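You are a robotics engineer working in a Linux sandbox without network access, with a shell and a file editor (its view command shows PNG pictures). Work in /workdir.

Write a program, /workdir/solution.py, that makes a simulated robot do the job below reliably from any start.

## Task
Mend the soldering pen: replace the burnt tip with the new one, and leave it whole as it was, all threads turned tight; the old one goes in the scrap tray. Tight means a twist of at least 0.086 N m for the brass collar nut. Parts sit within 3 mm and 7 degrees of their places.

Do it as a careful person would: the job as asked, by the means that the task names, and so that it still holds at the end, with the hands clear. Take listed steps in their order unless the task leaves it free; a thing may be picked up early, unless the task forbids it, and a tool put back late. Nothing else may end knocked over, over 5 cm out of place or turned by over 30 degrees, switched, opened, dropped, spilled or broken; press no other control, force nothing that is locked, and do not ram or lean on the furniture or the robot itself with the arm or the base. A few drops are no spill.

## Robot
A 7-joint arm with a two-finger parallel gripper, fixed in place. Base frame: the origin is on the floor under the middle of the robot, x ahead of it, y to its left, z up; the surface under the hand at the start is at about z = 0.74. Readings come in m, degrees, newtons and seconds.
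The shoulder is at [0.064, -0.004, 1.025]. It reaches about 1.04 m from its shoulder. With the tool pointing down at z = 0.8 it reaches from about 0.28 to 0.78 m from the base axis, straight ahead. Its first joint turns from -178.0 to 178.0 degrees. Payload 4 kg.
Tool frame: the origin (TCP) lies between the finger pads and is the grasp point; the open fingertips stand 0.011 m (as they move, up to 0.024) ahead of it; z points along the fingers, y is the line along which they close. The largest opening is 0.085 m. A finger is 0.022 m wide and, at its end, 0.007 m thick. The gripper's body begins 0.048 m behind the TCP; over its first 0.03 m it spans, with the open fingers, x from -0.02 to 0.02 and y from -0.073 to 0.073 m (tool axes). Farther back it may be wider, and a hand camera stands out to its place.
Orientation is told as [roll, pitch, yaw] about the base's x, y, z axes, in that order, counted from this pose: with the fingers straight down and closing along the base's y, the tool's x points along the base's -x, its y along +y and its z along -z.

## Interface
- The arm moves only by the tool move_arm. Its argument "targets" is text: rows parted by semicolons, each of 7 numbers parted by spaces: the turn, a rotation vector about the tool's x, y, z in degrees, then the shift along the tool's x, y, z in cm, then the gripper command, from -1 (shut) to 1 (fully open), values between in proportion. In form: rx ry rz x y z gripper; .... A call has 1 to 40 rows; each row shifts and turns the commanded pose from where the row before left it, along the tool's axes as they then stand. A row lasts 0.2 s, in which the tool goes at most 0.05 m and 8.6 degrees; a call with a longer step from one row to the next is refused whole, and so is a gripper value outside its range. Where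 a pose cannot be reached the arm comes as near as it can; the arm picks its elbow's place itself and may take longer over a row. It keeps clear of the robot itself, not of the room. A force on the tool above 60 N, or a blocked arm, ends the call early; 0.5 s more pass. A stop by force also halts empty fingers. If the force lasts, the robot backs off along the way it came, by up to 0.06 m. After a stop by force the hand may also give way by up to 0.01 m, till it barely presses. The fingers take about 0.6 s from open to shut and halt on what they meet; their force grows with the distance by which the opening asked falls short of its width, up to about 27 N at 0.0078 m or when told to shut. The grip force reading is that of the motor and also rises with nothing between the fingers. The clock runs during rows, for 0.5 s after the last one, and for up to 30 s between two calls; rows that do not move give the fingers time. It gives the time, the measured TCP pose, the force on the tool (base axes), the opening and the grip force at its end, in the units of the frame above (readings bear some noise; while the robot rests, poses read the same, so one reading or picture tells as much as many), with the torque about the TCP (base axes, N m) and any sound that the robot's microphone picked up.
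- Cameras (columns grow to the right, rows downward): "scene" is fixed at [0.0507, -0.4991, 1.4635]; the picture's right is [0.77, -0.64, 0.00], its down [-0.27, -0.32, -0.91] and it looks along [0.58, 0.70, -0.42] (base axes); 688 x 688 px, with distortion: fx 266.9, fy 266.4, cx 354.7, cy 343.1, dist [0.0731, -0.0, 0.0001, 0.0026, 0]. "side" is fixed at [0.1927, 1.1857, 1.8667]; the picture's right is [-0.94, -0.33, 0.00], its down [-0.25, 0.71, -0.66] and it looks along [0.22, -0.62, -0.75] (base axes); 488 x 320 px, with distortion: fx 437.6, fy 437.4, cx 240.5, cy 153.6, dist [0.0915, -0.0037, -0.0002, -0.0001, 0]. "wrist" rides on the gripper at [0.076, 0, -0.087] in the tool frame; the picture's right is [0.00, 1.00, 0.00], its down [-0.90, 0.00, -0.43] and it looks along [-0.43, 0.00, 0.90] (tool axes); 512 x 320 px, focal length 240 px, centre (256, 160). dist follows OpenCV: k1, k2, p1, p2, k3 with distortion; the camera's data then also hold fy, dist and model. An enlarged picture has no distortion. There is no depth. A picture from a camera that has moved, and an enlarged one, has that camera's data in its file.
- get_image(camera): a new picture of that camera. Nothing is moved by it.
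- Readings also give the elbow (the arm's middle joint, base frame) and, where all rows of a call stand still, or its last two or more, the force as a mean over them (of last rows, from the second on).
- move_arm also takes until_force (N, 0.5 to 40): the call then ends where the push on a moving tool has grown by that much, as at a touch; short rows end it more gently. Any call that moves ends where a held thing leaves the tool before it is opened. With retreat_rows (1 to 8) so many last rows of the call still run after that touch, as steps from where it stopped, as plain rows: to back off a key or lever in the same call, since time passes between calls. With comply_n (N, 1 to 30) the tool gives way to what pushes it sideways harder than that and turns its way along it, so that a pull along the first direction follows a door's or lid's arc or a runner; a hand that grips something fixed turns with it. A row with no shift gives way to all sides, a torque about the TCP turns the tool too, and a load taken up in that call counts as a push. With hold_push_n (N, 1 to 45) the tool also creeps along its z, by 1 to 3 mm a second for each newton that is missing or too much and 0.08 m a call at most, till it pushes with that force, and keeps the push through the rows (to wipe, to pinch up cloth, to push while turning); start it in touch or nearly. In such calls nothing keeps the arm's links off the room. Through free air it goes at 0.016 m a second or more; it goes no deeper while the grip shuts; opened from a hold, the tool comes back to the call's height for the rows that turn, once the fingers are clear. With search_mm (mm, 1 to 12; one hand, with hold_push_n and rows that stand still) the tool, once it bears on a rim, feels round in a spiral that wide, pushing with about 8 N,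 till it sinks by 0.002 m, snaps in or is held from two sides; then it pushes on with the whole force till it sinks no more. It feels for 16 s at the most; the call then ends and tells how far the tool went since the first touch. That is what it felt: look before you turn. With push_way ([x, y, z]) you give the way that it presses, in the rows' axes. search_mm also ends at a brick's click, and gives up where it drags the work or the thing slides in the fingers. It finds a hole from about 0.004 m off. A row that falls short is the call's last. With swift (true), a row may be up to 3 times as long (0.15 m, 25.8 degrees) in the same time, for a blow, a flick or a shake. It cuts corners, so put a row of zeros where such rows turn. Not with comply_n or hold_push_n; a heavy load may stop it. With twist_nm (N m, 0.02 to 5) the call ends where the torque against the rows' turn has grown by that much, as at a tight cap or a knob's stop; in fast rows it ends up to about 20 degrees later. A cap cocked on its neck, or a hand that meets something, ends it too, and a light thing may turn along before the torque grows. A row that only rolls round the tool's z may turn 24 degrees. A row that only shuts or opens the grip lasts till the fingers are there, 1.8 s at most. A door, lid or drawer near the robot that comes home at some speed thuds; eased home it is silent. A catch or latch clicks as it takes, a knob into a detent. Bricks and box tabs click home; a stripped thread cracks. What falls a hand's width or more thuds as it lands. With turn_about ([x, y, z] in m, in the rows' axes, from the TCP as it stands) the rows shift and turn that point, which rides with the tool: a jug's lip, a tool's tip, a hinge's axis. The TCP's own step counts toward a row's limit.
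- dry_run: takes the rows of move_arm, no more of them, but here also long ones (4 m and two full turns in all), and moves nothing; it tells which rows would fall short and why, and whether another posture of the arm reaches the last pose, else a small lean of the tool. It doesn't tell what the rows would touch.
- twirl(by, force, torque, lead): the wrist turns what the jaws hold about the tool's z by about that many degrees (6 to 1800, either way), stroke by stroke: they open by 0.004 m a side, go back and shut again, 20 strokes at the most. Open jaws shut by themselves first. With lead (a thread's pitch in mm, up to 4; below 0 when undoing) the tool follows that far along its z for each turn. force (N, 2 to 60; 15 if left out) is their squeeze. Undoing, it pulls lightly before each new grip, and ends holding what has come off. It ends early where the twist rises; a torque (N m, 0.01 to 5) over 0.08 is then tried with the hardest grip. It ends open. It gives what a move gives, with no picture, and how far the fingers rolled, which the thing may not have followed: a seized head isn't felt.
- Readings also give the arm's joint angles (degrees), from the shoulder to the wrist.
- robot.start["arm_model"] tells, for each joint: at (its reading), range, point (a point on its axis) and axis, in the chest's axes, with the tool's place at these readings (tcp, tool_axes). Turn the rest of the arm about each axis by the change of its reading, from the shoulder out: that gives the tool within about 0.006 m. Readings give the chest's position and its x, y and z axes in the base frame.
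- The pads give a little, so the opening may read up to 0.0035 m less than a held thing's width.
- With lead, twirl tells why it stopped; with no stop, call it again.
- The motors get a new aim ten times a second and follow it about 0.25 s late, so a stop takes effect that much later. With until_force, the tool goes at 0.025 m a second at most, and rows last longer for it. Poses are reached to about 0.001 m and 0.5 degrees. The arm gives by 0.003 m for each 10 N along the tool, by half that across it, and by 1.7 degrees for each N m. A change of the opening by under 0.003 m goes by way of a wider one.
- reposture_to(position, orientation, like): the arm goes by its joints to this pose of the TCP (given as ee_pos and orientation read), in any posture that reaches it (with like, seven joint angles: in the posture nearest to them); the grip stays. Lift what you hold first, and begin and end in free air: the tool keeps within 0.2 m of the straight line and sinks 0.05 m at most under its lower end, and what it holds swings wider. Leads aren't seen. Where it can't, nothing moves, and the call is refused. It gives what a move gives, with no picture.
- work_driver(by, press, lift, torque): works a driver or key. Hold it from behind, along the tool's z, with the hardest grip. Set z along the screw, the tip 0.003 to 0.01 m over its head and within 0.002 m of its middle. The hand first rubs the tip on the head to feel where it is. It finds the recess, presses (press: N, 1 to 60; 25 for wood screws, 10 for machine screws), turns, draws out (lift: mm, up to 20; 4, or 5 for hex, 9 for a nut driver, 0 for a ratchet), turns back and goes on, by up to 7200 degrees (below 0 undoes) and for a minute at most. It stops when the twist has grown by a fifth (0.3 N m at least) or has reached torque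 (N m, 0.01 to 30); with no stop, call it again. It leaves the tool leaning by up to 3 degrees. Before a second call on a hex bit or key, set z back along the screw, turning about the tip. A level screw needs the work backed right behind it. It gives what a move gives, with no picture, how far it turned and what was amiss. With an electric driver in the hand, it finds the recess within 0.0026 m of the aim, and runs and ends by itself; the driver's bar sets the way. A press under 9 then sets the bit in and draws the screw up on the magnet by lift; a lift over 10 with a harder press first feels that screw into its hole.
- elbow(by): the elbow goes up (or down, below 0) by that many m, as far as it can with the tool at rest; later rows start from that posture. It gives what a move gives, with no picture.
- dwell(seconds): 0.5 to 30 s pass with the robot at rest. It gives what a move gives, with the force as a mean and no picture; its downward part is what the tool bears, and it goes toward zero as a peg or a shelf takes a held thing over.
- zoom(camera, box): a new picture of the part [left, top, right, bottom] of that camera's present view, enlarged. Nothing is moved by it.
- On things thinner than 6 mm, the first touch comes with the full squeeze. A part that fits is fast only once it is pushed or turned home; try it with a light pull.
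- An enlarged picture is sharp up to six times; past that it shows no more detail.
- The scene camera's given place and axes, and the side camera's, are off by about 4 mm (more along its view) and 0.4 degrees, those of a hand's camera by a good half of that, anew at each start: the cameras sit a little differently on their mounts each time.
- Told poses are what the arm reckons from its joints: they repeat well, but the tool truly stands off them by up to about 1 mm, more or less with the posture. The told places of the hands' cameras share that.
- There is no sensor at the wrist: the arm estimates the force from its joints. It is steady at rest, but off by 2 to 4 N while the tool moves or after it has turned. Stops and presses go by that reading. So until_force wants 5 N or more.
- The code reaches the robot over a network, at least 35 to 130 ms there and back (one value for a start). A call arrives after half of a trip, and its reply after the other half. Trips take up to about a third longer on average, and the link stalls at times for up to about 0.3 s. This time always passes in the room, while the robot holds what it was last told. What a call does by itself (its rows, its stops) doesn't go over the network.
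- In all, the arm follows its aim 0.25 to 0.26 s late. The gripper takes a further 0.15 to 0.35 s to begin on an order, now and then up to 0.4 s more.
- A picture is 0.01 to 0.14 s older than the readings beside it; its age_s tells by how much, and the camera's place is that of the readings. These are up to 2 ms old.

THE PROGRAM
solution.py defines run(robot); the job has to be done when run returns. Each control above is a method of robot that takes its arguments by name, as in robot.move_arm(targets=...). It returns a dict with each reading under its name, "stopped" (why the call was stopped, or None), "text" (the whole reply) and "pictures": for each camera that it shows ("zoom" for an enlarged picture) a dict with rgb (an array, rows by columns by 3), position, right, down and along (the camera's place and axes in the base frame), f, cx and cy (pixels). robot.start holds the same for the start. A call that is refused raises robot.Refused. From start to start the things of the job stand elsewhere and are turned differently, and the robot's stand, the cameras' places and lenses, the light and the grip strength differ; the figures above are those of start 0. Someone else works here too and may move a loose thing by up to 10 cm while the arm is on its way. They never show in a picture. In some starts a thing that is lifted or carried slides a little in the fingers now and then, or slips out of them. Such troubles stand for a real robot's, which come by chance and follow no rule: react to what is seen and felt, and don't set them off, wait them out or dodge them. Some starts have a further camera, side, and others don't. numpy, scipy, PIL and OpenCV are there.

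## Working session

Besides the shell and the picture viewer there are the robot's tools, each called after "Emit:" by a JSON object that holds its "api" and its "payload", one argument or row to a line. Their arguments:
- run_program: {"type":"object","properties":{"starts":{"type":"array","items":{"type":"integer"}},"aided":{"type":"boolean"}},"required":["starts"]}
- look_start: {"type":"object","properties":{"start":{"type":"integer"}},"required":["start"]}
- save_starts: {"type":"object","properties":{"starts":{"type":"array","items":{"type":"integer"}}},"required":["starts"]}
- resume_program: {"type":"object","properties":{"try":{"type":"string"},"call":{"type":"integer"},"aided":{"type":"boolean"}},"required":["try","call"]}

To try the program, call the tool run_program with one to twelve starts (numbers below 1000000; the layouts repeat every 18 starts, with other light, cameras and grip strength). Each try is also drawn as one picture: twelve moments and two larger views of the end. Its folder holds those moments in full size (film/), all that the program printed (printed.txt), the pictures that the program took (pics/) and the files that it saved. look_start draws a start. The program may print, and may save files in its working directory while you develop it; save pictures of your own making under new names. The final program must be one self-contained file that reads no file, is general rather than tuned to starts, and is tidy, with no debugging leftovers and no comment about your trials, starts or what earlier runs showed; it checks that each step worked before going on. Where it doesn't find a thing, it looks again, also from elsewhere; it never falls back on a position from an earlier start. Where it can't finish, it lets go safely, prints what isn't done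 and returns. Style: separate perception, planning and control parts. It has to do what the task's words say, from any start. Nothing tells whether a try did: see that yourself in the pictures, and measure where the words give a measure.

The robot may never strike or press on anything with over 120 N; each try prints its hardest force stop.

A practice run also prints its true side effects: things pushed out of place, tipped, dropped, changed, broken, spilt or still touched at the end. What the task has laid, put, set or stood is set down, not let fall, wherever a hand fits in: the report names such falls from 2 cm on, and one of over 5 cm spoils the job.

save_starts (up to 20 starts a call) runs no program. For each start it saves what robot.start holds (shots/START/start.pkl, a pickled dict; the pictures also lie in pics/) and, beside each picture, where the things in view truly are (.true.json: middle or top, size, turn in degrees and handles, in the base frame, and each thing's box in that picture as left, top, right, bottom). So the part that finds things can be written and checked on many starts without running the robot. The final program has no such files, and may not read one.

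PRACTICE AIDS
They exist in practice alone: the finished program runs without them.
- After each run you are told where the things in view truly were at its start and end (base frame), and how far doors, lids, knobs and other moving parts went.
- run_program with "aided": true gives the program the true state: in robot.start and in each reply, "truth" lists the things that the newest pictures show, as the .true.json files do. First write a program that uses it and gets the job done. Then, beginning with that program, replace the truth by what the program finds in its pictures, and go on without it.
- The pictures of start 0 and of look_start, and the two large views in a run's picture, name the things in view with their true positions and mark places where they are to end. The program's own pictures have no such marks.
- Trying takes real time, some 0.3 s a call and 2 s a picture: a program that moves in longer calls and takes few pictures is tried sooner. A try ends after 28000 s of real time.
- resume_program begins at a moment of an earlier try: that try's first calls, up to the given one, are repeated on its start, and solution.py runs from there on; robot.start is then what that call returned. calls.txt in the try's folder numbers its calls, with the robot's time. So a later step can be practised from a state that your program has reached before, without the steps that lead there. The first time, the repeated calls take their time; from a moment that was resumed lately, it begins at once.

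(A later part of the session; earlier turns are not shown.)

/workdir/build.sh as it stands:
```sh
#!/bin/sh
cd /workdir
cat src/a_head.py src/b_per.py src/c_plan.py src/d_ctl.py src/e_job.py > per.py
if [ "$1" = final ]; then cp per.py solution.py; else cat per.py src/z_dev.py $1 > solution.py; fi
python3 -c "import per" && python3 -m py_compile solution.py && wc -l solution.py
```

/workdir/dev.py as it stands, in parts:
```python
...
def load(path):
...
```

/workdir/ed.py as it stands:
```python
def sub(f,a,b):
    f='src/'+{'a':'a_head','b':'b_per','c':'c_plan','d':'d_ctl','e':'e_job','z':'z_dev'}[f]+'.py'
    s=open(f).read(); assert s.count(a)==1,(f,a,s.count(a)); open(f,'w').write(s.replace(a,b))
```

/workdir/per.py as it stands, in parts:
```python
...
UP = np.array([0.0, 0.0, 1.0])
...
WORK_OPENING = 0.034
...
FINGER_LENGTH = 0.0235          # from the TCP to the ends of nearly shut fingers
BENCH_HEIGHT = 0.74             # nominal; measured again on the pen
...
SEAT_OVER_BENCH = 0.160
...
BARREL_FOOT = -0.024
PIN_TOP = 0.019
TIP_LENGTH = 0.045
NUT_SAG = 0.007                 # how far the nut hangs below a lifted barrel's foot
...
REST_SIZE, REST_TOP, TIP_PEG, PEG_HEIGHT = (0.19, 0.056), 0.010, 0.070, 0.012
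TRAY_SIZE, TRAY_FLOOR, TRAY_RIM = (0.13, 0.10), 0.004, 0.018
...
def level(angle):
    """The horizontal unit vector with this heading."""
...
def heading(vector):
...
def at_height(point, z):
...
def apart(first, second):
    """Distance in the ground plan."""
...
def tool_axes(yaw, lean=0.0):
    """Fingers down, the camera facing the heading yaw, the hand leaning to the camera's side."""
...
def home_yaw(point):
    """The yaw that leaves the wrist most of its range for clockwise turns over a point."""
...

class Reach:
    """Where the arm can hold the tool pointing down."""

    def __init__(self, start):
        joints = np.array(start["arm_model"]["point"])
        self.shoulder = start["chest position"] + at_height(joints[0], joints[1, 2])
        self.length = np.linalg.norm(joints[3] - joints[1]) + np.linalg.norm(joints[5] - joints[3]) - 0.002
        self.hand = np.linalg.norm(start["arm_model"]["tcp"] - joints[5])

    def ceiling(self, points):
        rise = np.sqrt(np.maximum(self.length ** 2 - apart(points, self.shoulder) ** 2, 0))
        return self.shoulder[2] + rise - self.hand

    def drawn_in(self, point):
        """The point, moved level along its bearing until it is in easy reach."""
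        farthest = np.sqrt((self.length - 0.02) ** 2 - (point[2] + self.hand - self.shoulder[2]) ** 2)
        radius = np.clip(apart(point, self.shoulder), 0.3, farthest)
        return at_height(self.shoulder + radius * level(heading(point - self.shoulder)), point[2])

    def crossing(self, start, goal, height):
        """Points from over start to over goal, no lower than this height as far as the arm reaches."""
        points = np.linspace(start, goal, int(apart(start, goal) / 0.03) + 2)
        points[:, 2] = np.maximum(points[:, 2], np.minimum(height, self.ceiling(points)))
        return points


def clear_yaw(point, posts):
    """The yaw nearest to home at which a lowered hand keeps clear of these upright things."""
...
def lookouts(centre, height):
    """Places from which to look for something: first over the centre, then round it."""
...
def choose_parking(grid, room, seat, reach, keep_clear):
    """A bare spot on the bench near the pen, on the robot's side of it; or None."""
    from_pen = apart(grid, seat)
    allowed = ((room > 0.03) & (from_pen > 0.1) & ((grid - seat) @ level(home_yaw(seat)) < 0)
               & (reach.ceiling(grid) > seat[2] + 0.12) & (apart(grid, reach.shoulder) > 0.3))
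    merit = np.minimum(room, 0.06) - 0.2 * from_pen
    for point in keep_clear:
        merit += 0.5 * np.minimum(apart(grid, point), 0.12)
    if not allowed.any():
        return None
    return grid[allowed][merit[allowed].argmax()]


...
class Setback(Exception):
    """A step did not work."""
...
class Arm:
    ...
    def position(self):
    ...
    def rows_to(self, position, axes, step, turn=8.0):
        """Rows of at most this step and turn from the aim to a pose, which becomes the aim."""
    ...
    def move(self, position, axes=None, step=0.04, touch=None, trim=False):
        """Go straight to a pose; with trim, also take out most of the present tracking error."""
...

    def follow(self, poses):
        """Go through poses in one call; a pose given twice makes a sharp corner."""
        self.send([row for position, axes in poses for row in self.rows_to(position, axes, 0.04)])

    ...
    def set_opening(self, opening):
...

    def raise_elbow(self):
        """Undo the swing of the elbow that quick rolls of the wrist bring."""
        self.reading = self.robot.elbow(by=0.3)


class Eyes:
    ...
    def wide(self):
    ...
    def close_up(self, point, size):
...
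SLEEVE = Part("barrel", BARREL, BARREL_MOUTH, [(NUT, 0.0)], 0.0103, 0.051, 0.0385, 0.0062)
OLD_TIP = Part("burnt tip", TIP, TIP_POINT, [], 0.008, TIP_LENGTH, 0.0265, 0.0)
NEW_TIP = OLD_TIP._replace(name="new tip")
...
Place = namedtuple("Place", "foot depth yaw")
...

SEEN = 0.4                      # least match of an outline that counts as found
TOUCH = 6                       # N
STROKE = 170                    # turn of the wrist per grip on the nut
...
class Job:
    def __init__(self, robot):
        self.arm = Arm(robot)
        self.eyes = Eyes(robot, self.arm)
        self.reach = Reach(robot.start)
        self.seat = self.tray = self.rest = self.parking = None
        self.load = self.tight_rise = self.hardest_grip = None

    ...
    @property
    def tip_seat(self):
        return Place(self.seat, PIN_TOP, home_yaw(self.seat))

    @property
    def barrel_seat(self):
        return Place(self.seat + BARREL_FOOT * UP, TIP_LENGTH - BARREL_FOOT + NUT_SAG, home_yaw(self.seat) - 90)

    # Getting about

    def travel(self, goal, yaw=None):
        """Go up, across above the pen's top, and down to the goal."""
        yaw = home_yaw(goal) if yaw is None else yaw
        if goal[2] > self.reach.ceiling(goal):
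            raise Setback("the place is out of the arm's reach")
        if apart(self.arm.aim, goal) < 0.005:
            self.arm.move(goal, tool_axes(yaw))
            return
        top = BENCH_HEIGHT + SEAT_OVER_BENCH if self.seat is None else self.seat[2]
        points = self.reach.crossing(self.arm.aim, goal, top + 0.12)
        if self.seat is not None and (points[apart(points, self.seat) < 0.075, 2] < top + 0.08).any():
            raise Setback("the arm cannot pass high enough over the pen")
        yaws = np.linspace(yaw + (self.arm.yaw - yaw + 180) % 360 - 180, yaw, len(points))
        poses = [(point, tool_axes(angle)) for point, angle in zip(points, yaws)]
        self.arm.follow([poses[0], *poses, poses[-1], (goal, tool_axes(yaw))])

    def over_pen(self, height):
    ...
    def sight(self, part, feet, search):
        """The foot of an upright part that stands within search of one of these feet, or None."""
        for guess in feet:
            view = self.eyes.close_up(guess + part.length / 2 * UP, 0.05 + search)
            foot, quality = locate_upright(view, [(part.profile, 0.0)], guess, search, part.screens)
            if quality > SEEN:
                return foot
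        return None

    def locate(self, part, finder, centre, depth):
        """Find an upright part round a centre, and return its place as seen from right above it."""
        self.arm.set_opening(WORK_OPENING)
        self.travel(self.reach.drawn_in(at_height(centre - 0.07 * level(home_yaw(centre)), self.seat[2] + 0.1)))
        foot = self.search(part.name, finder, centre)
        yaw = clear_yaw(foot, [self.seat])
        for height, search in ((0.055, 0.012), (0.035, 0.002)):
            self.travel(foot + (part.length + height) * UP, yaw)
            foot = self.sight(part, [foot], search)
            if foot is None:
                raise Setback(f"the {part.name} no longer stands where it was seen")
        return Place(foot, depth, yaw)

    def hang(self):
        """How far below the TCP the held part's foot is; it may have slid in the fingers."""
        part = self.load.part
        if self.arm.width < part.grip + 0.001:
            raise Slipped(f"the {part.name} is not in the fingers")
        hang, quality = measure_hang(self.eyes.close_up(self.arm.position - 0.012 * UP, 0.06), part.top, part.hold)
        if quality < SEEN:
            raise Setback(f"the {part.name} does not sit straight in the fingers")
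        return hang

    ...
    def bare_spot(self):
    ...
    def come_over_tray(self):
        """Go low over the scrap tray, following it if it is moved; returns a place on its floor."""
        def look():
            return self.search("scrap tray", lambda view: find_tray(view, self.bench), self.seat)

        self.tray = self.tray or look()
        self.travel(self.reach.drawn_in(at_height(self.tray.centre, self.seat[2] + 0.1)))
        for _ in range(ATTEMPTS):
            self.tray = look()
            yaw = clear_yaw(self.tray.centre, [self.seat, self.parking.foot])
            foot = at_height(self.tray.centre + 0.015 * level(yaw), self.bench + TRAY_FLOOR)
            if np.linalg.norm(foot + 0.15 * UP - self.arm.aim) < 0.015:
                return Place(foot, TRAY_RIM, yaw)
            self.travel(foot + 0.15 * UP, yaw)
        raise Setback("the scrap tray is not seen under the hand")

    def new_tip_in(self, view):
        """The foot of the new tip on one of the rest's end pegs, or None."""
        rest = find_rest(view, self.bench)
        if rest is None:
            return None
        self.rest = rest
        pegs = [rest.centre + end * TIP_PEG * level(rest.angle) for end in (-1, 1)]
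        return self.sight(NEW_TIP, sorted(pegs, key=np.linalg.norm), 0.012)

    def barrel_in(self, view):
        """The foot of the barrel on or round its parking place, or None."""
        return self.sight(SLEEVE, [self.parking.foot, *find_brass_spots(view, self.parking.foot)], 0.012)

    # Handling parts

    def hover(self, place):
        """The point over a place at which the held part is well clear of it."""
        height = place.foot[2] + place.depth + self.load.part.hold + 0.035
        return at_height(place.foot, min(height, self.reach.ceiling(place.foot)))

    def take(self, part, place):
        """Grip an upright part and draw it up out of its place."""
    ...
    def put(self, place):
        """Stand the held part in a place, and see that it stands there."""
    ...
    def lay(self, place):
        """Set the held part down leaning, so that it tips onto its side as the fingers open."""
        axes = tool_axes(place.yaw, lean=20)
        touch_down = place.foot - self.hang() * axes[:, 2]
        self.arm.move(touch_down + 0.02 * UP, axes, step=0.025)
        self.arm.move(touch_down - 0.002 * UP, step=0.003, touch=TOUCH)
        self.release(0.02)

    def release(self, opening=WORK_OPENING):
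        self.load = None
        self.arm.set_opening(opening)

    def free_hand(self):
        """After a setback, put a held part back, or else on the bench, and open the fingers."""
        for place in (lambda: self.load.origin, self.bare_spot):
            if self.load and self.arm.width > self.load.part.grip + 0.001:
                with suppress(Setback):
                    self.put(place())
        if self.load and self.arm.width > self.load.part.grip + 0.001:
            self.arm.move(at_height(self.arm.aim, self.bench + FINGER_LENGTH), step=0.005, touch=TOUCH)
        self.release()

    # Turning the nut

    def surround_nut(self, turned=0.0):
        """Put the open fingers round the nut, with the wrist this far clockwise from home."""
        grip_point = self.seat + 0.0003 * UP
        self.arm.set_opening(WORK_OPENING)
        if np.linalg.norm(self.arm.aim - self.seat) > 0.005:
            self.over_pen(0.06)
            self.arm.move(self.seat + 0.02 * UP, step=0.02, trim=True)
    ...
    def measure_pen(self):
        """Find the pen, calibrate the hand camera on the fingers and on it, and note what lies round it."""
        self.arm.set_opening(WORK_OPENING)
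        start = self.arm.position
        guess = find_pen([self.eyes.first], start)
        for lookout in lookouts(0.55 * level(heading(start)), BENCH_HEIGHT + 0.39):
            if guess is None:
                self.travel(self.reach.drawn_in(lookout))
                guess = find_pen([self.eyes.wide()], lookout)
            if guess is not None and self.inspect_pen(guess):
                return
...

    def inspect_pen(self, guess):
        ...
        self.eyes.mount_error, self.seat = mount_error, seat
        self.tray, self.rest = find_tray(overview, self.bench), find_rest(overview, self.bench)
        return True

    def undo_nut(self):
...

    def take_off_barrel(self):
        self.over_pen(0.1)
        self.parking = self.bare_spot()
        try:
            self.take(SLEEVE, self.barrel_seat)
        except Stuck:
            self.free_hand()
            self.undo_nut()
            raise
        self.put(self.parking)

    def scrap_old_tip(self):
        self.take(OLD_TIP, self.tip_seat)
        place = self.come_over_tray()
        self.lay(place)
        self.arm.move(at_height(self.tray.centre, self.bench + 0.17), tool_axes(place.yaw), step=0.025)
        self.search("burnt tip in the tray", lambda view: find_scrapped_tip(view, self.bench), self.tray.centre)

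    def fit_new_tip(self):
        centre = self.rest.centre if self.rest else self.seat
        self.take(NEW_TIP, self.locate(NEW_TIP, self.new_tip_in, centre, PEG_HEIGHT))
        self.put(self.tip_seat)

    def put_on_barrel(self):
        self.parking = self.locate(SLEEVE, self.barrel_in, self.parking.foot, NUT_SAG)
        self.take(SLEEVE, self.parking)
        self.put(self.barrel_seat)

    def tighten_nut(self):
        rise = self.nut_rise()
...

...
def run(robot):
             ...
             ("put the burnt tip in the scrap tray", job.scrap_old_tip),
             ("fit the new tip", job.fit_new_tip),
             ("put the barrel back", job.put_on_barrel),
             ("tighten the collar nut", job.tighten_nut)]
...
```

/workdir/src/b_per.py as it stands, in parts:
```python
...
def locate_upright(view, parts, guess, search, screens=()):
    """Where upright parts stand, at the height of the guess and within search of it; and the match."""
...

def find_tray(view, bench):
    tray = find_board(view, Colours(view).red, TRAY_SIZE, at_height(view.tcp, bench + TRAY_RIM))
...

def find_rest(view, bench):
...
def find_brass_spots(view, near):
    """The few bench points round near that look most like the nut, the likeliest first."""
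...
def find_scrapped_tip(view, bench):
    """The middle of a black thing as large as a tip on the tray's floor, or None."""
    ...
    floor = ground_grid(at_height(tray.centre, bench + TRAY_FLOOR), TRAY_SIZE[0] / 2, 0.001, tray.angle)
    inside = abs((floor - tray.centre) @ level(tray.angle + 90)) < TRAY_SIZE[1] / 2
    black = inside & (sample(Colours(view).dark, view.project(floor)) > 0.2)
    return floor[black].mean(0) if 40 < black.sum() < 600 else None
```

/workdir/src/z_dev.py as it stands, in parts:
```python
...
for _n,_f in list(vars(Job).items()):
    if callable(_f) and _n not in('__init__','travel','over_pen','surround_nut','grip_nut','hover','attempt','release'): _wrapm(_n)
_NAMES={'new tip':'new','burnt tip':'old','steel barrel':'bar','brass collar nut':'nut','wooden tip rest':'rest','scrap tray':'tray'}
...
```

```bash
cd /workdir && python3 - <<'E'
from ed import sub
sub('d','''    def raise_elbow(self):''','''    def take_posture(self, position, yaw, joints):
        """Swing through free air to a fingers-down pose, in the posture nearest to these joint angles."""
        with suppress(self.robot.Refused):
            self.reading = self.robot.reposture_to(position=position.tolist(), orientation=[0.0, 0.0, float(yaw)],
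                                                   like=[float(angle) for angle in joints])
            self.aim, self.aim_axes = self.position, self.axes

    def raise_elbow(self):''')
sub('c','''class Reach:
    """Where the arm can hold the tool pointing down."""
''','''class Reach:
    """Where the arm can hold the tool pointing down."""

    NEAREST = 0.36              # to the shoulder's axis; any nearer, and the upper arm swings over it
''')
sub('c','0.3, farthest)','self.NEAREST, farthest)')
sub('c','reach.shoulder) > 0.3))','reach.shoulder) > reach.NEAREST))')
sub('c','''    def crossing(self''','''    def working_posture(self, point):
        """Rough joint angles for the hand over a point, with the elbow up and every joint far from its ends."""
        return [heading(point - self.shoulder), 15, 0, 80, 0, 85, 140]

    def crossing(self''')
sub('e','''        start = self.arm.position
        guess''','''        start = self.reach.drawn_in(at_height(self.arm.position, max(self.arm.position[2], BENCH_HEIGHT + 0.39)))
        self.arm.take_posture(start, home_yaw(start), self.reach.working_posture(start))
        guess''')
E
cat > x_drop.py <<'E'

def _run(robot):
    job=Job(robot); arm=job.arm
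    rng=np.random.default_rng(int(robot.start['ee_pos'][0]*1e4))
    job.measure_pen(); job.undo_nut()
    def looks(tag):
        job.over_pen(0.08); out=[]
        for part,pl in((SLEEVE,job.barrel_seat),(OLD_TIP,job.tip_seat)):
            v=job.eyes.close_up(pl.foot+part.length/2*UP,0.053)
            out.append(round(float(locate_upright(v,[(part.profile,0.0)],pl.foot,0.003,part.screens)[1]),2))
        print(tag,out)
    def drop(name):
        p=arm.position; job.release(0.02); robot.dwell(seconds=3); arm.set_opening(WORK_OPENING)
        job.travel(job.reach.drawn_in(at_height(p,1.02))); job.eyes.wide()
        print(name,'dropped at',p,'lies',robot.T[name])
    looks('all')
    job.over_pen(0.1); job.parking=job.bare_spot()
    for k in range(3):
        try: job.take(SLEEVE,job.barrel_seat); break
        except Setback as e: print(e); job.free_hand()
    mode=rng.integers(3)
    if mode==0: job.travel(job.hover(job.parking))
    elif mode==1: job.travel(at_height(job.parking.foot,0.9))
    else: job.travel(at_height(0.5*(job.parking.foot+job.seat),1.005))
    drop('bar'); print('nut',robot.T['nut'])
    looks('no barrel')
    job.take(OLD_TIP,job.tip_seat)
    if rng.integers(2): job.travel(at_height(0.6*job.seat+0.4*job.tray.centre,1.005))
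    drop('old')
    looks('no tip')
    job.take(NEW_TIP, job.locate(NEW_TIP, job.new_tip_in, job.rest.centre, PEG_HEIGHT))
    if rng.integers(2): job.travel(at_height(0.5*job.seat+0.5*arm.aim,1.005))
    drop('new')
    for lo in list(lookouts(job.seat,1.07))[:4]:
        job.travel(job.reach.drawn_in(lo)); job.eyes.wide()
        for n in('bar','old','new'): job.eyes.close_up(np.array(robot.T[n][0]),0.07)
E
./build.sh x_drop.py
```

```text
1178 solution.py
```

Emit:
{"api": "run_program", "payload": {
  "starts": [25,37,48,49,54,44,45,46],
  "aided": true
}}

```text
start 25: the program ran to its end; ended at 273 s after 207 calls; force stops 0; side effects: none; picture: runs/022_start25/film.png
truly, at the start (base frame, m): new tip middle [0.452, 0.327, 0.772], turned -87.0 degrees; steel barrel middle [0.55, 0.25, 0.902], turned -90.0 degrees; brass collar nut middle [0.55, 0.25, 0.875], turned -90.0 degrees; burnt tip middle [0.55, 0.25, 0.922], turned -90.0 degrees; scrap top [0.535, 0.078, 0.744], turned -97.0 degrees
truly, at the end (base frame, m): new tip middle [0.452, 0.327, 0.772], turned -69.0 degrees; steel barrel middle [0.573, 0.424, 0.766], turned 15.0 degrees; brass collar nut middle [0.572, 0.424, 0.746], turned -138.0 degrees; burnt tip middle [0.55, 0.249, 0.922], turned -102.0 degrees; scrap top [0.535, 0.078, 0.744], turned -97.0 degrees; scrap tray middle [0.535, 0.078, 0.749], turned -97.0 degrees; wooden tip rest middle [0.522, 0.331, 0.751], turned -87.0 degrees; blue patch plug middle [0.432, -0.066, 0.746], turned 0.0 degrees; yellow patch plug middle [0.385, -0.076, 0.746], turned 0.0 degrees; tip leaflet middle [0.766, 0.213, 0.873], turned -86.0 degrees; red patch plug middle [0.526, -0.063, 0.746], turned 0.0 degrees
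all [0.82, 0.47]
bar dropped at [0.5739 0.4232 0.8997] lies ([0.573, 0.424, 0.766], 15.0, 0)
nut ([0.572, 0.424, 0.746], -138.0, 0)
no barrel [0.25, 0.78]
old dropped at [0.5498 0.2496 0.9805] lies ([0.55, 0.249, 0.922], -102.0, 1)
no tip [0.26, 0.77]
new dropped at [0.4518 0.3269 0.8235] lies ([0.452, 0.327, 0.772], -69.0, 0)
end t 273.0 calls 207

start 37: the program ran to its end; ended at 300 s after 208 calls; force stops 0; side effects: it burnt was dropped, not set down; picture: runs/022_start37/film.png
truly, at the start (base frame, m): new tip middle [0.308, 0.626, 0.772], turned -100.0 degrees; steel barrel middle [0.45, 0.45, 0.902], turned -90.0 degrees; brass collar nut middle [0.45, 0.45, 0.875], turned -90.0 degrees; burnt tip middle [0.45, 0.45, 0.922], turned -90.0 degrees; scrap top [0.416, 0.284, 0.744], turned -115.0 degrees
truly, at the end (base frame, m): new tip middle [0.308, 0.625, 0.772], turned -74.0 degrees; steel barrel middle [0.364, 0.501, 0.766], turned 51.0 degrees; brass collar nut middle [0.364, 0.501, 0.746], turned -116.0 degrees; burnt tip middle [0.437, 0.384, 0.762], turned -157.0 degrees; scrap top [0.416, 0.284, 0.744], turned -115.0 degrees; scrap tray middle [0.416, 0.284, 0.749], turned -115.0 degrees; blue patch plug middle [0.332, 0.134, 0.746], turned 0.0 degrees; red patch plug middle [0.426, 0.137, 0.746], turned 0.0 degrees; yellow patch plug middle [0.285, 0.124, 0.746], turned 0.0 degrees; wooden tip rest middle [0.377, 0.613, 0.751], turned -100.0 degrees; tip leaflet middle [0.711, 0.438, 0.873], turned -93.0 degrees
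all [0.83, 0.47]
bar dropped at [0.3636 0.5009 0.8993] lies ([0.364, 0.501, 0.766], 51.0, 0)
nut ([0.364, 0.501, 0.746], -116.0, 0)
no barrel [0.26, 0.72]
old dropped at [0.4377 0.384  1.0048] lies ([0.437, 0.384, 0.762], -157.0, 0)
no tip [0.1, 0.11]
new dropped at [0.3083 0.6258 0.8249] lies ([0.308, 0.625, 0.772], -74.0, 0)
end t 299.5 calls 208

start 48: the program ran to its end; ended at 288 s after 208 calls; force stops 0; side effects: none; picture: runs/022_start48/film.png
truly, at the start (base frame, m): new tip middle [0.396, 0.461, 0.772], turned -87.0 degrees; steel barrel middle [0.45, 0.3, 0.902], turned -90.0 degrees; brass collar nut middle [0.45, 0.3, 0.875], turned -90.0 degrees; burnt tip middle [0.45, 0.3, 0.922], turned -90.0 degrees; scrap top [0.439, 0.167, 0.744], turned -68.0 degrees; scrap tray middle [0.439, 0.167, 0.749], turned -68.0 degrees; blue patch plug middle [0.332, -0.016, 0.746], turned 0.0 degrees; red patch plug middle [0.426, -0.013, 0.746], turned 0.0 degrees
truly, at the end (base frame, m): new tip middle [0.396, 0.461, 0.772], turned -113.0 degrees; steel barrel middle [0.379, 0.377, 0.766], turned 28.0 degrees; brass collar nut middle [0.379, 0.377, 0.746], turned -161.0 degrees; burnt tip middle [0.474, 0.2, 0.748], turned 165.0 degrees; scrap top [0.439, 0.167, 0.744], turned -68.0 degrees; scrap tray middle [0.439, 0.167, 0.749], turned -68.0 degrees; blue patch plug middle [0.332, -0.016, 0.746], turned 0.0 degrees; red patch plug middle [0.426, -0.013, 0.746], turned 0.0 degrees; yellow patch plug middle [0.285, -0.026, 0.746], turned 0.0 degrees; wooden tip rest middle [0.466, 0.464, 0.751], turned -87.0 degrees; tip leaflet middle [0.709, 0.261, 0.873], turned -97.0 degrees
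all [0.81, 0.51]
bar dropped at [0.3779 0.3786 0.9002] lies ([0.379, 0.377, 0.766], 28.0, 0)
nut ([0.379, 0.377, 0.746], -161.0, 0)
no barrel [0.27, 0.79]
old dropped at [0.4455 0.2475 1.0056] lies ([0.474, 0.2, 0.748], 165.0, 90)
no tip [0.14, 0.11]
new dropped at [0.3963 0.4609 0.8245] lies ([0.396, 0.461, 0.772], -113.0, 0)
end t 288.2 calls 208

start 49: the program ran to its end; ended at 276 s after 209 calls; force stops 0; side effects: none; picture: runs/022_start49/film.png
truly, at the start (base frame, m): new tip middle [0.326, 0.449, 0.772], turned -97.0 degrees; steel barrel middle [0.45, 0.3, 0.902], turned -90.0 degrees; brass collar nut middle [0.45, 0.3, 0.875], turned -90.0 degrees; burnt tip middle [0.45, 0.3, 0.922], turned -90.0 degrees; scrap top [0.352, 0.212, 0.744], turned -78.0 degrees; blue patch plug middle [0.332, -0.016, 0.746], turned 0.0 degrees; red patch plug middle [0.426, -0.013, 0.746], turned 0.0 degrees; scrap tray middle [0.352, 0.212, 0.749], turned -78.0 degrees; yellow patch plug middle [0.285, -0.026, 0.746], turned 0.0 degrees
truly, at the end (base frame, m): new tip middle [0.387, 0.372, 0.762], turned -110.0 degrees; steel barrel middle [0.434, 0.107, 0.766], turned -13.0 degrees; brass collar nut middle [0.434, 0.107, 0.746], turned 83.0 degrees; scrap top [0.352, 0.212, 0.744], turned -78.0 degrees; scrap tray middle [0.352, 0.212, 0.749], turned -78.0 degrees; wooden tip rest middle [0.395, 0.44, 0.751], turned -97.0 degrees; blue patch plug middle [0.332, -0.016, 0.746], turned 0.0 degrees; red patch plug middle [0.426, -0.013, 0.746], turned 0.0 degrees; yellow patch plug middle [0.285, -0.026, 0.746], turned 0.0 degrees
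all [0.82, 0.5]
bar dropped at [0.4343 0.1075 0.8199] lies ([0.434, 0.107, 0.766], -13.0, 0)
nut ([0.434, 0.107, 0.746], 83.0, 0)
no barrel [0.28, 0.81]
old dropped at [0.4107 0.2645 1.0049] lies ([0.631, 0.307, 0.744], 131.0, 90)
no tip [0.11, 0.11]
new dropped at [0.3879 0.3744 1.006 ] lies ([0.387, 0.372, 0.762], -110.0, 0)
end t 276.2 calls 209

start 54: the program ran to its end; ended at 294 s after 207 calls; force stops 0; side effects: it burnt was dropped, not set down; picture: runs/022_start54/film.png
truly, at the start (base frame, m): new tip middle [0.461, 0.588, 0.772], turned -84.0 degrees; steel barrel middle [0.5, 0.45, 0.902], turned -90.0 degrees; brass collar nut middle [0.5, 0.45, 0.875], turned -90.0 degrees; burnt tip middle [0.5, 0.45, 0.922], turned -90.0 degrees; scrap top [0.395, 0.442, 0.744], turned -178.0 degrees
truly, at the end (base frame, m): new tip middle [0.461, 0.588, 0.772], turned -104.0 degrees; steel barrel middle [0.52, 0.355, 0.748], turned 31.0 degrees; brass collar nut middle [0.511, 0.371, 0.75], turned -153.0 degrees; burnt tip middle [0.442, 0.498, 0.762], turned -117.0 degrees; scrap top [0.394, 0.442, 0.744], turned -178.0 degrees; scrap tray middle [0.394, 0.442, 0.749], turned -178.0 degrees; blue patch plug middle [0.382, 0.134, 0.746], turned 0.0 degrees; red patch plug middle [0.476, 0.137, 0.746], turned 0.0 degrees; yellow patch plug middle [0.335, 0.124, 0.746], turned 0.0 degrees; wooden tip rest middle [0.531, 0.595, 0.751], turned -84.0 degrees
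all [0.83, 0.41]
bar dropped at [0.5002 0.3933 1.0053] lies ([0.52, 0.355, 0.748], 31.0, 97)
nut ([0.511, 0.371, 0.75], -153.0, 90)
no barrel [0.28, 0.74]
old dropped at [0.5009 0.4496 0.9815] lies ([0.442, 0.498, 0.762], -117.0, 90)
no tip [0.12, 0.11]
new dropped at [0.4615 0.5871 0.8241] lies ([0.461, 0.588, 0.772], -104.0, 0)
end t 293.7 calls 207

start 44: the program ran to its end; ended at 293 s after 215 calls; force stops 0; side effects: none; picture: runs/022_start44/film.png
truly, at the start (base frame, m): new tip middle [0.38, 0.578, 0.772], turned -111.0 degrees; steel barrel middle [0.5, 0.4, 0.902], turned -90.0 degrees; brass collar nut middle [0.5, 0.4, 0.875], turned -90.0 degrees; scrap top [0.494, 0.228, 0.744], turned -75.0 degrees
truly, at the end (base frame, m): new tip middle [0.381, 0.579, 0.772], turned -80.0 degrees; steel barrel middle [0.408, 0.439, 0.766], turned 38.0 degrees; brass collar nut middle [0.408, 0.44, 0.746], turned 44.0 degrees; burnt tip middle [0.5, 0.4, 0.922], turned -125.0 degrees; scrap top [0.494, 0.228, 0.744], turned -75.0 degrees; scrap tray middle [0.494, 0.228, 0.749], turned -75.0 degrees; blue patch plug middle [0.382, 0.084, 0.746], turned 0.0 degrees; yellow patch plug middle [0.335, 0.074, 0.746], turned 0.0 degrees; red patch plug middle [0.476, 0.087, 0.746], turned 0.0 degrees; wooden tip rest middle [0.446, 0.553, 0.751], turned -112.0 degrees; tip leaflet middle [0.763, 0.336, 0.873], turned -106.0 degrees
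all [0.83, 0.47]
bar dropped at [0.4072 0.4384 0.9006] lies ([0.408, 0.439, 0.766], 38.0, 0)
nut ([0.408, 0.44, 0.746], 44.0, 0)
no barrel [0.27, 0.82]
old dropped at [0.5004 0.3994 0.9802] lies ([0.5, 0.4, 0.922], -125.0, 1)
no tip [0.29, 0.81]
new dropped at [0.3802 0.5778 0.8239] lies ([0.381, 0.579, 0.772], -80.0, 0)
end t 293.0 calls 215

start 45: the program ran to its end; ended at 275 s after 208 calls; force stops 0; side effects: it burnt was dropped, not set down; picture: runs/022_start45/film.png
truly, at the start (base frame, m): new tip middle [0.312, 0.514, 0.772], turned -77.0 degrees; steel barrel middle [0.4, 0.4, 0.902], turned -90.0 degrees; brass collar nut middle [0.4, 0.4, 0.875], turned -90.0 degrees; burnt tip middle [0.4, 0.4, 0.922], turned -90.0 degrees; scrap top [0.287, 0.291, 0.744], turned -77.0 degrees; red patch plug middle [0.376, 0.087, 0.746], turned 0.0 degrees; scrap tray middle [0.287, 0.291, 0.749], turned -77.0 degrees; blue patch plug middle [0.282, 0.084, 0.746], turned 0.0 degrees; tip leaflet middle [0.667, 0.38, 0.873], turned -83.0 degrees; yellow patch plug middle [0.235, 0.074, 0.746], turned 0.0 degrees; black patch plug middle [0.423, -0.063, 0.746], turned 0.0 degrees
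truly, at the end (base frame, m): new tip middle [0.312, 0.515, 0.772], turned -84.0 degrees; steel barrel middle [0.41, 0.304, 0.766], turned 17.0 degrees; brass collar nut middle [0.41, 0.304, 0.746], turned 143.0 degrees; burnt tip middle [0.354, 0.358, 0.762], turned -146.0 degrees; scrap top [0.287, 0.291, 0.744], turned -77.0 degrees; scrap tray middle [0.287, 0.291, 0.749], turned -77.0 degrees; blue patch plug middle [0.282, 0.084, 0.746], turned 0.0 degrees; red patch plug middle [0.376, 0.087, 0.746], turned 0.0 degrees; yellow patch plug middle [0.235, 0.074, 0.746], turned 0.0 degrees; wooden tip rest middle [0.38, 0.53, 0.751], turned -77.0 degrees; tip leaflet middle [0.667, 0.38, 0.873], turned -83.0 degrees
all [0.84, 0.48]
bar dropped at [0.4119 0.2955 0.8999] lies ([0.41, 0.304, 0.766], 17.0, 0)
nut ([0.41, 0.304, 0.746], 143.0, 0)
no barrel [0.25, 0.75]
old dropped at [0.3545 0.3583 1.0051] lies ([0.354, 0.358, 0.762], -146.0, 0)
no tip [0.13, 0.16]
new dropped at [0.3125 0.5152 0.8243] lies ([0.312, 0.515, 0.772], -84.0, 0)
end t 274.5 calls 208

start 46: the program ran to its end; ended at 267 s after 203 calls; force stops 0; side effects: none; picture: runs/022_start46/film.png
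truly, at the start (base frame, m): new tip middle [0.374, 0.536, 0.772], turned -79.0 degrees; steel barrel middle [0.45, 0.4, 0.902], turned -90.0 degrees; brass collar nut middle [0.45, 0.4, 0.875], turned -90.0 degrees; burnt tip middle [0.45, 0.4, 0.922], turned -90.0 degrees; scrap top [0.348, 0.272, 0.744], turned -90.0 degrees; scrap tray middle [0.348, 0.272, 0.749], turned -90.0 degrees; blue patch plug middle [0.332, 0.084, 0.746], turned 0.0 degrees; yellow patch plug middle [0.285, 0.074, 0.746], turned 0.0 degrees
truly, at the end (base frame, m): new tip middle [0.412, 0.467, 0.762], turned -128.0 degrees; steel barrel middle [0.368, 0.458, 0.766], turned 43.0 degrees; brass collar nut middle [0.368, 0.458, 0.746], turned 58.0 degrees; burnt tip middle [0.45, 0.4, 0.922], turned -55.0 degrees; scrap top [0.348, 0.272, 0.744], turned -90.0 degrees; scrap tray middle [0.348, 0.272, 0.749], turned -90.0 degrees; blue patch plug middle [0.332, 0.084, 0.746], turned 0.0 degrees; red patch plug middle [0.426, 0.087, 0.746], turned 0.0 degrees; yellow patch plug middle [0.285, 0.074, 0.746], turned 0.0 degrees; wooden tip rest middle [0.443, 0.55, 0.751], turned -79.0 degrees; tip leaflet middle [0.693, 0.359, 0.873], turned -92.0 degrees
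all [0.84, 0.47]
bar dropped at [0.3662 0.4571 0.9005] lies ([0.368, 0.458, 0.766], 43.0, 0)
nut ([0.368, 0.458, 0.746], 58.0, 0)
no barrel [0.29, 0.77]
old dropped at [0.4491 0.3995 0.9801] lies ([0.45, 0.4, 0.922], -55.0, 1)
no tip [0.29, 0.77]
new dropped at [0.4114 0.4678 1.0056] lies ([0.412, 0.467, 0.762], -128.0, 0)
end t 266.6 calls 203
```

```bash
cd /workdir && python3 - <<'E'
from ed import sub
def cut(f,a,b,new):
    f='src/'+{'a':'a_head','b':'b_per','c':'c_plan','d':'d_ctl','e':'e_job','z':'z_dev'}[f]+'.py'
    s=open(f).read(); i=s.index(a); j=s.index(b,i); open(f,'w').write(s[:i]+new+s[j:])
open('ed.py','a').write('''def cut(f,a,b,new):
    f='src/'+{'a':'a_head','b':'b_per','c':'c_plan','d':'d_ctl','e':'e_job','z':'z_dev'}[f]+'.py'
    s=open(f).read(); i=s.index(a); j=s.index(b,i); open(f,'w').write(s[:i]+new+s[j:])
''')
sub('d','def follow(self, poses):','def follow(self, poses, step):')
sub('d','self.rows_to(position, axes, 0.04)])','self.rows_to(position, axes, step)])')
sub('e','(goal, tool_axes(yaw))])','(goal, tool_axes(yaw))], 0.015 if self.load else 0.04)')
cut('e','        self.seat = self.tray = self.rest = self.parking','    # Getting about','''        self.seat = self.tray = self.rest = None
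        self.load = self.tight_rise = self.hardest_grip = None
        self.last_at = {}

    @property
    def bench(self):
        return self.seat[2] - SEAT_OVER_BENCH

    @property
    def holding(self):
        return self.load is not None and self.arm.width > self.load.part.grip + 0.001 and self.arm.squeeze > 3

    def on_pen(self, part):
        """A part's place on the pen; the barrel's leaves the wrist room to twist it anticlockwise."""
        if part is SLEEVE:
            return Place(self.seat + BARREL_FOOT * UP, TIP_LENGTH - BARREL_FOOT + NUT_SAG, home_yaw(self.seat) - 90)
        return Place(self.seat, PIN_TOP, home_yaw(self.seat))

    def ground(self, point):
        """The point of the bench, the tray's floor or the tip rest that is under this one."""
        for board, size, height in ((self.tray, TRAY_SIZE, TRAY_FLOOR), (self.rest, REST_SIZE, REST_TOP)):
            if board and covers(board, size, point):
                return at_height(point, self.bench + height)
        return at_height(point, self.bench)

''')
sub('b','''def find_tray(view''','''def covers(board, size, points):
    """Whether a board of this size lies under these points."""
    along, across = (abs((points - board.centre) @ level(board.angle + turn)) for turn in (0, 90))
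    return (along < size[0] / 2) & (across < size[1] / 2)


def find_tray(view''')
sub('b','''    inside = abs((floor - tray.centre) @ level(tray.angle + 90)) < TRAY_SIZE[1] / 2
    black = inside &''','''    black = covers(tray, TRAY_SIZE, floor) &''')
sub('e','''            if quality > SEEN:
                return foot
''','''            if quality > CLEARLY_SEEN:
                return foot
''')
sub('e','''SEEN = 0.4                      # least match of an outline that counts as found
''','''SEEN, CLEARLY_SEEN = 0.4, 0.52  # least match of an outline that is expected, and of one that is searched for
''')
cut('e','    def locate(self','    def hang(self','''    def likely_feet(self, part, view):
        """Where a part may stand: where it was last, or where this view suggests."""
        if part is NEW_TIP:
            self.rest = find_rest(view, self.bench) or self.rest
        last = self.ground(self.last_at[part.name])
        if part is NEW_TIP and self.rest:
            pegs = [self.rest.centre + end * TIP_PEG * level(self.rest.angle) for end in (-1, 1)]
            return [*sorted(pegs, key=np.linalg.norm), last]
        return [last, *find_brass_spots(view, last)] if part is SLEEVE else [last]

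    def locate(self, part):
        """Find a part that stands on the pen or elsewhere, and return its place as seen from right above it."""
        last = self.last_at[part.name]
        self.arm.set_opening(WORK_OPENING)
        if apart(last, self.seat) < 0.03:
            self.over_pen(0.08)
            if self.sight(part, [self.on_pen(part).foot], 0.003) is not None:
                return self.on_pen(part)
        self.travel(self.reach.drawn_in(at_height(last - 0.07 * level(home_yaw(last)), self.seat[2] + 0.1)))
        foot = self.search(part.name, lambda view: self.sight(part, self.likely_feet(part, view), 0.025), last)
        if apart(foot, self.seat) < 0.06:
            raise Setback(f"the {part.name} stands too near the pen for the hand")
        yaw = clear_yaw(foot, [self.seat])
        for height, search in ((0.055, 0.012), (0.035, 0.002)):
            self.travel(foot + (part.length + height) * UP, yaw)
            foot = self.sight(part, [self.ground(foot)], search)
            if foot is None:
                raise Setback(f"the {part.name} no longer stands where it was seen")
        self.last_at[part.name] = foot
        return Place(foot, PEG_HEIGHT, yaw)

''')
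sub('e','''        if self.arm.width < part.grip + 0.001:
            raise Slipped''','''        if not self.holding:
            raise Slipped''')
cut('e','    def new_tip_in(self','    # Handling parts','')
sub('e','[self.seat, self.parking.foot])','[self.seat, self.last_at[SLEEVE.name]])')
cut('e','    def release(self','    # Turning the nut','''    def release(self, opening=WORK_OPENING):
        if self.load:
            self.last_at[self.load.part.name] = self.arm.position
        self.load = None
        self.arm.set_opening(opening)

    def free_hand(self):
        """After a setback, put a held part back, or else on the bench, and open the fingers."""
        for place in (lambda: self.load.origin, self.bare_spot):
            if self.holding:
                with suppress(Setback):
                    self.put(place())
        if self.holding:
            self.arm.move(at_height(self.arm.aim, self.bench + FINGER_LENGTH), step=0.005, touch=TOUCH)
        self.release()

''')
sub('e','''find_rest(overview, self.bench)
''','''find_rest(overview, self.bench)
        self.last_at = {SLEEVE.name: seat, OLD_TIP.name: seat, NEW_TIP.name: self.rest.centre if self.rest else seat}
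''')
cut('e','    def take_off_barrel(self','    def tighten_nut','''    def take_off_barrel(self):
        place = self.locate(SLEEVE)
        if apart(place.foot, self.seat) > 0.005:
            return
        self.over_pen(0.1)
        parking = self.bare_spot()
        try:
            self.take(SLEEVE, place)
        except Stuck:
            self.free_hand()
            self.undo_nut()
            raise
        self.put(parking)

    def scrap_old_tip(self):
        if not (self.tray and covers(self.tray, TRAY_SIZE, self.last_at[OLD_TIP.name])):
            self.take(OLD_TIP, self.locate(OLD_TIP))
            self.lay(self.come_over_tray())
        self.search("burnt tip in the tray", lambda view: find_scrapped_tip(view, self.bench), self.tray.centre)

    def fit(self, part):
        place = self.locate(part)
        if apart(place.foot, self.seat) > 0.005:
            self.take(part, place)
            self.put(self.on_pen(part))

''')
sub('e','''        self.release(0.02)
''','''        self.release(0.02)
        self.arm.move(place.foot + 0.165 * UP, tool_axes(place.yaw), step=0.025)
''')
sub('e','job.fit_new_tip),','lambda: job.fit(NEW_TIP)),')
sub('e','job.put_on_barrel),','lambda: job.fit(SLEEVE)),')
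sub('z',"'attempt','release')","'attempt','release','on_pen','ground','likely_feet')")
E
./build.sh
```

```text
1164 solution.py
```

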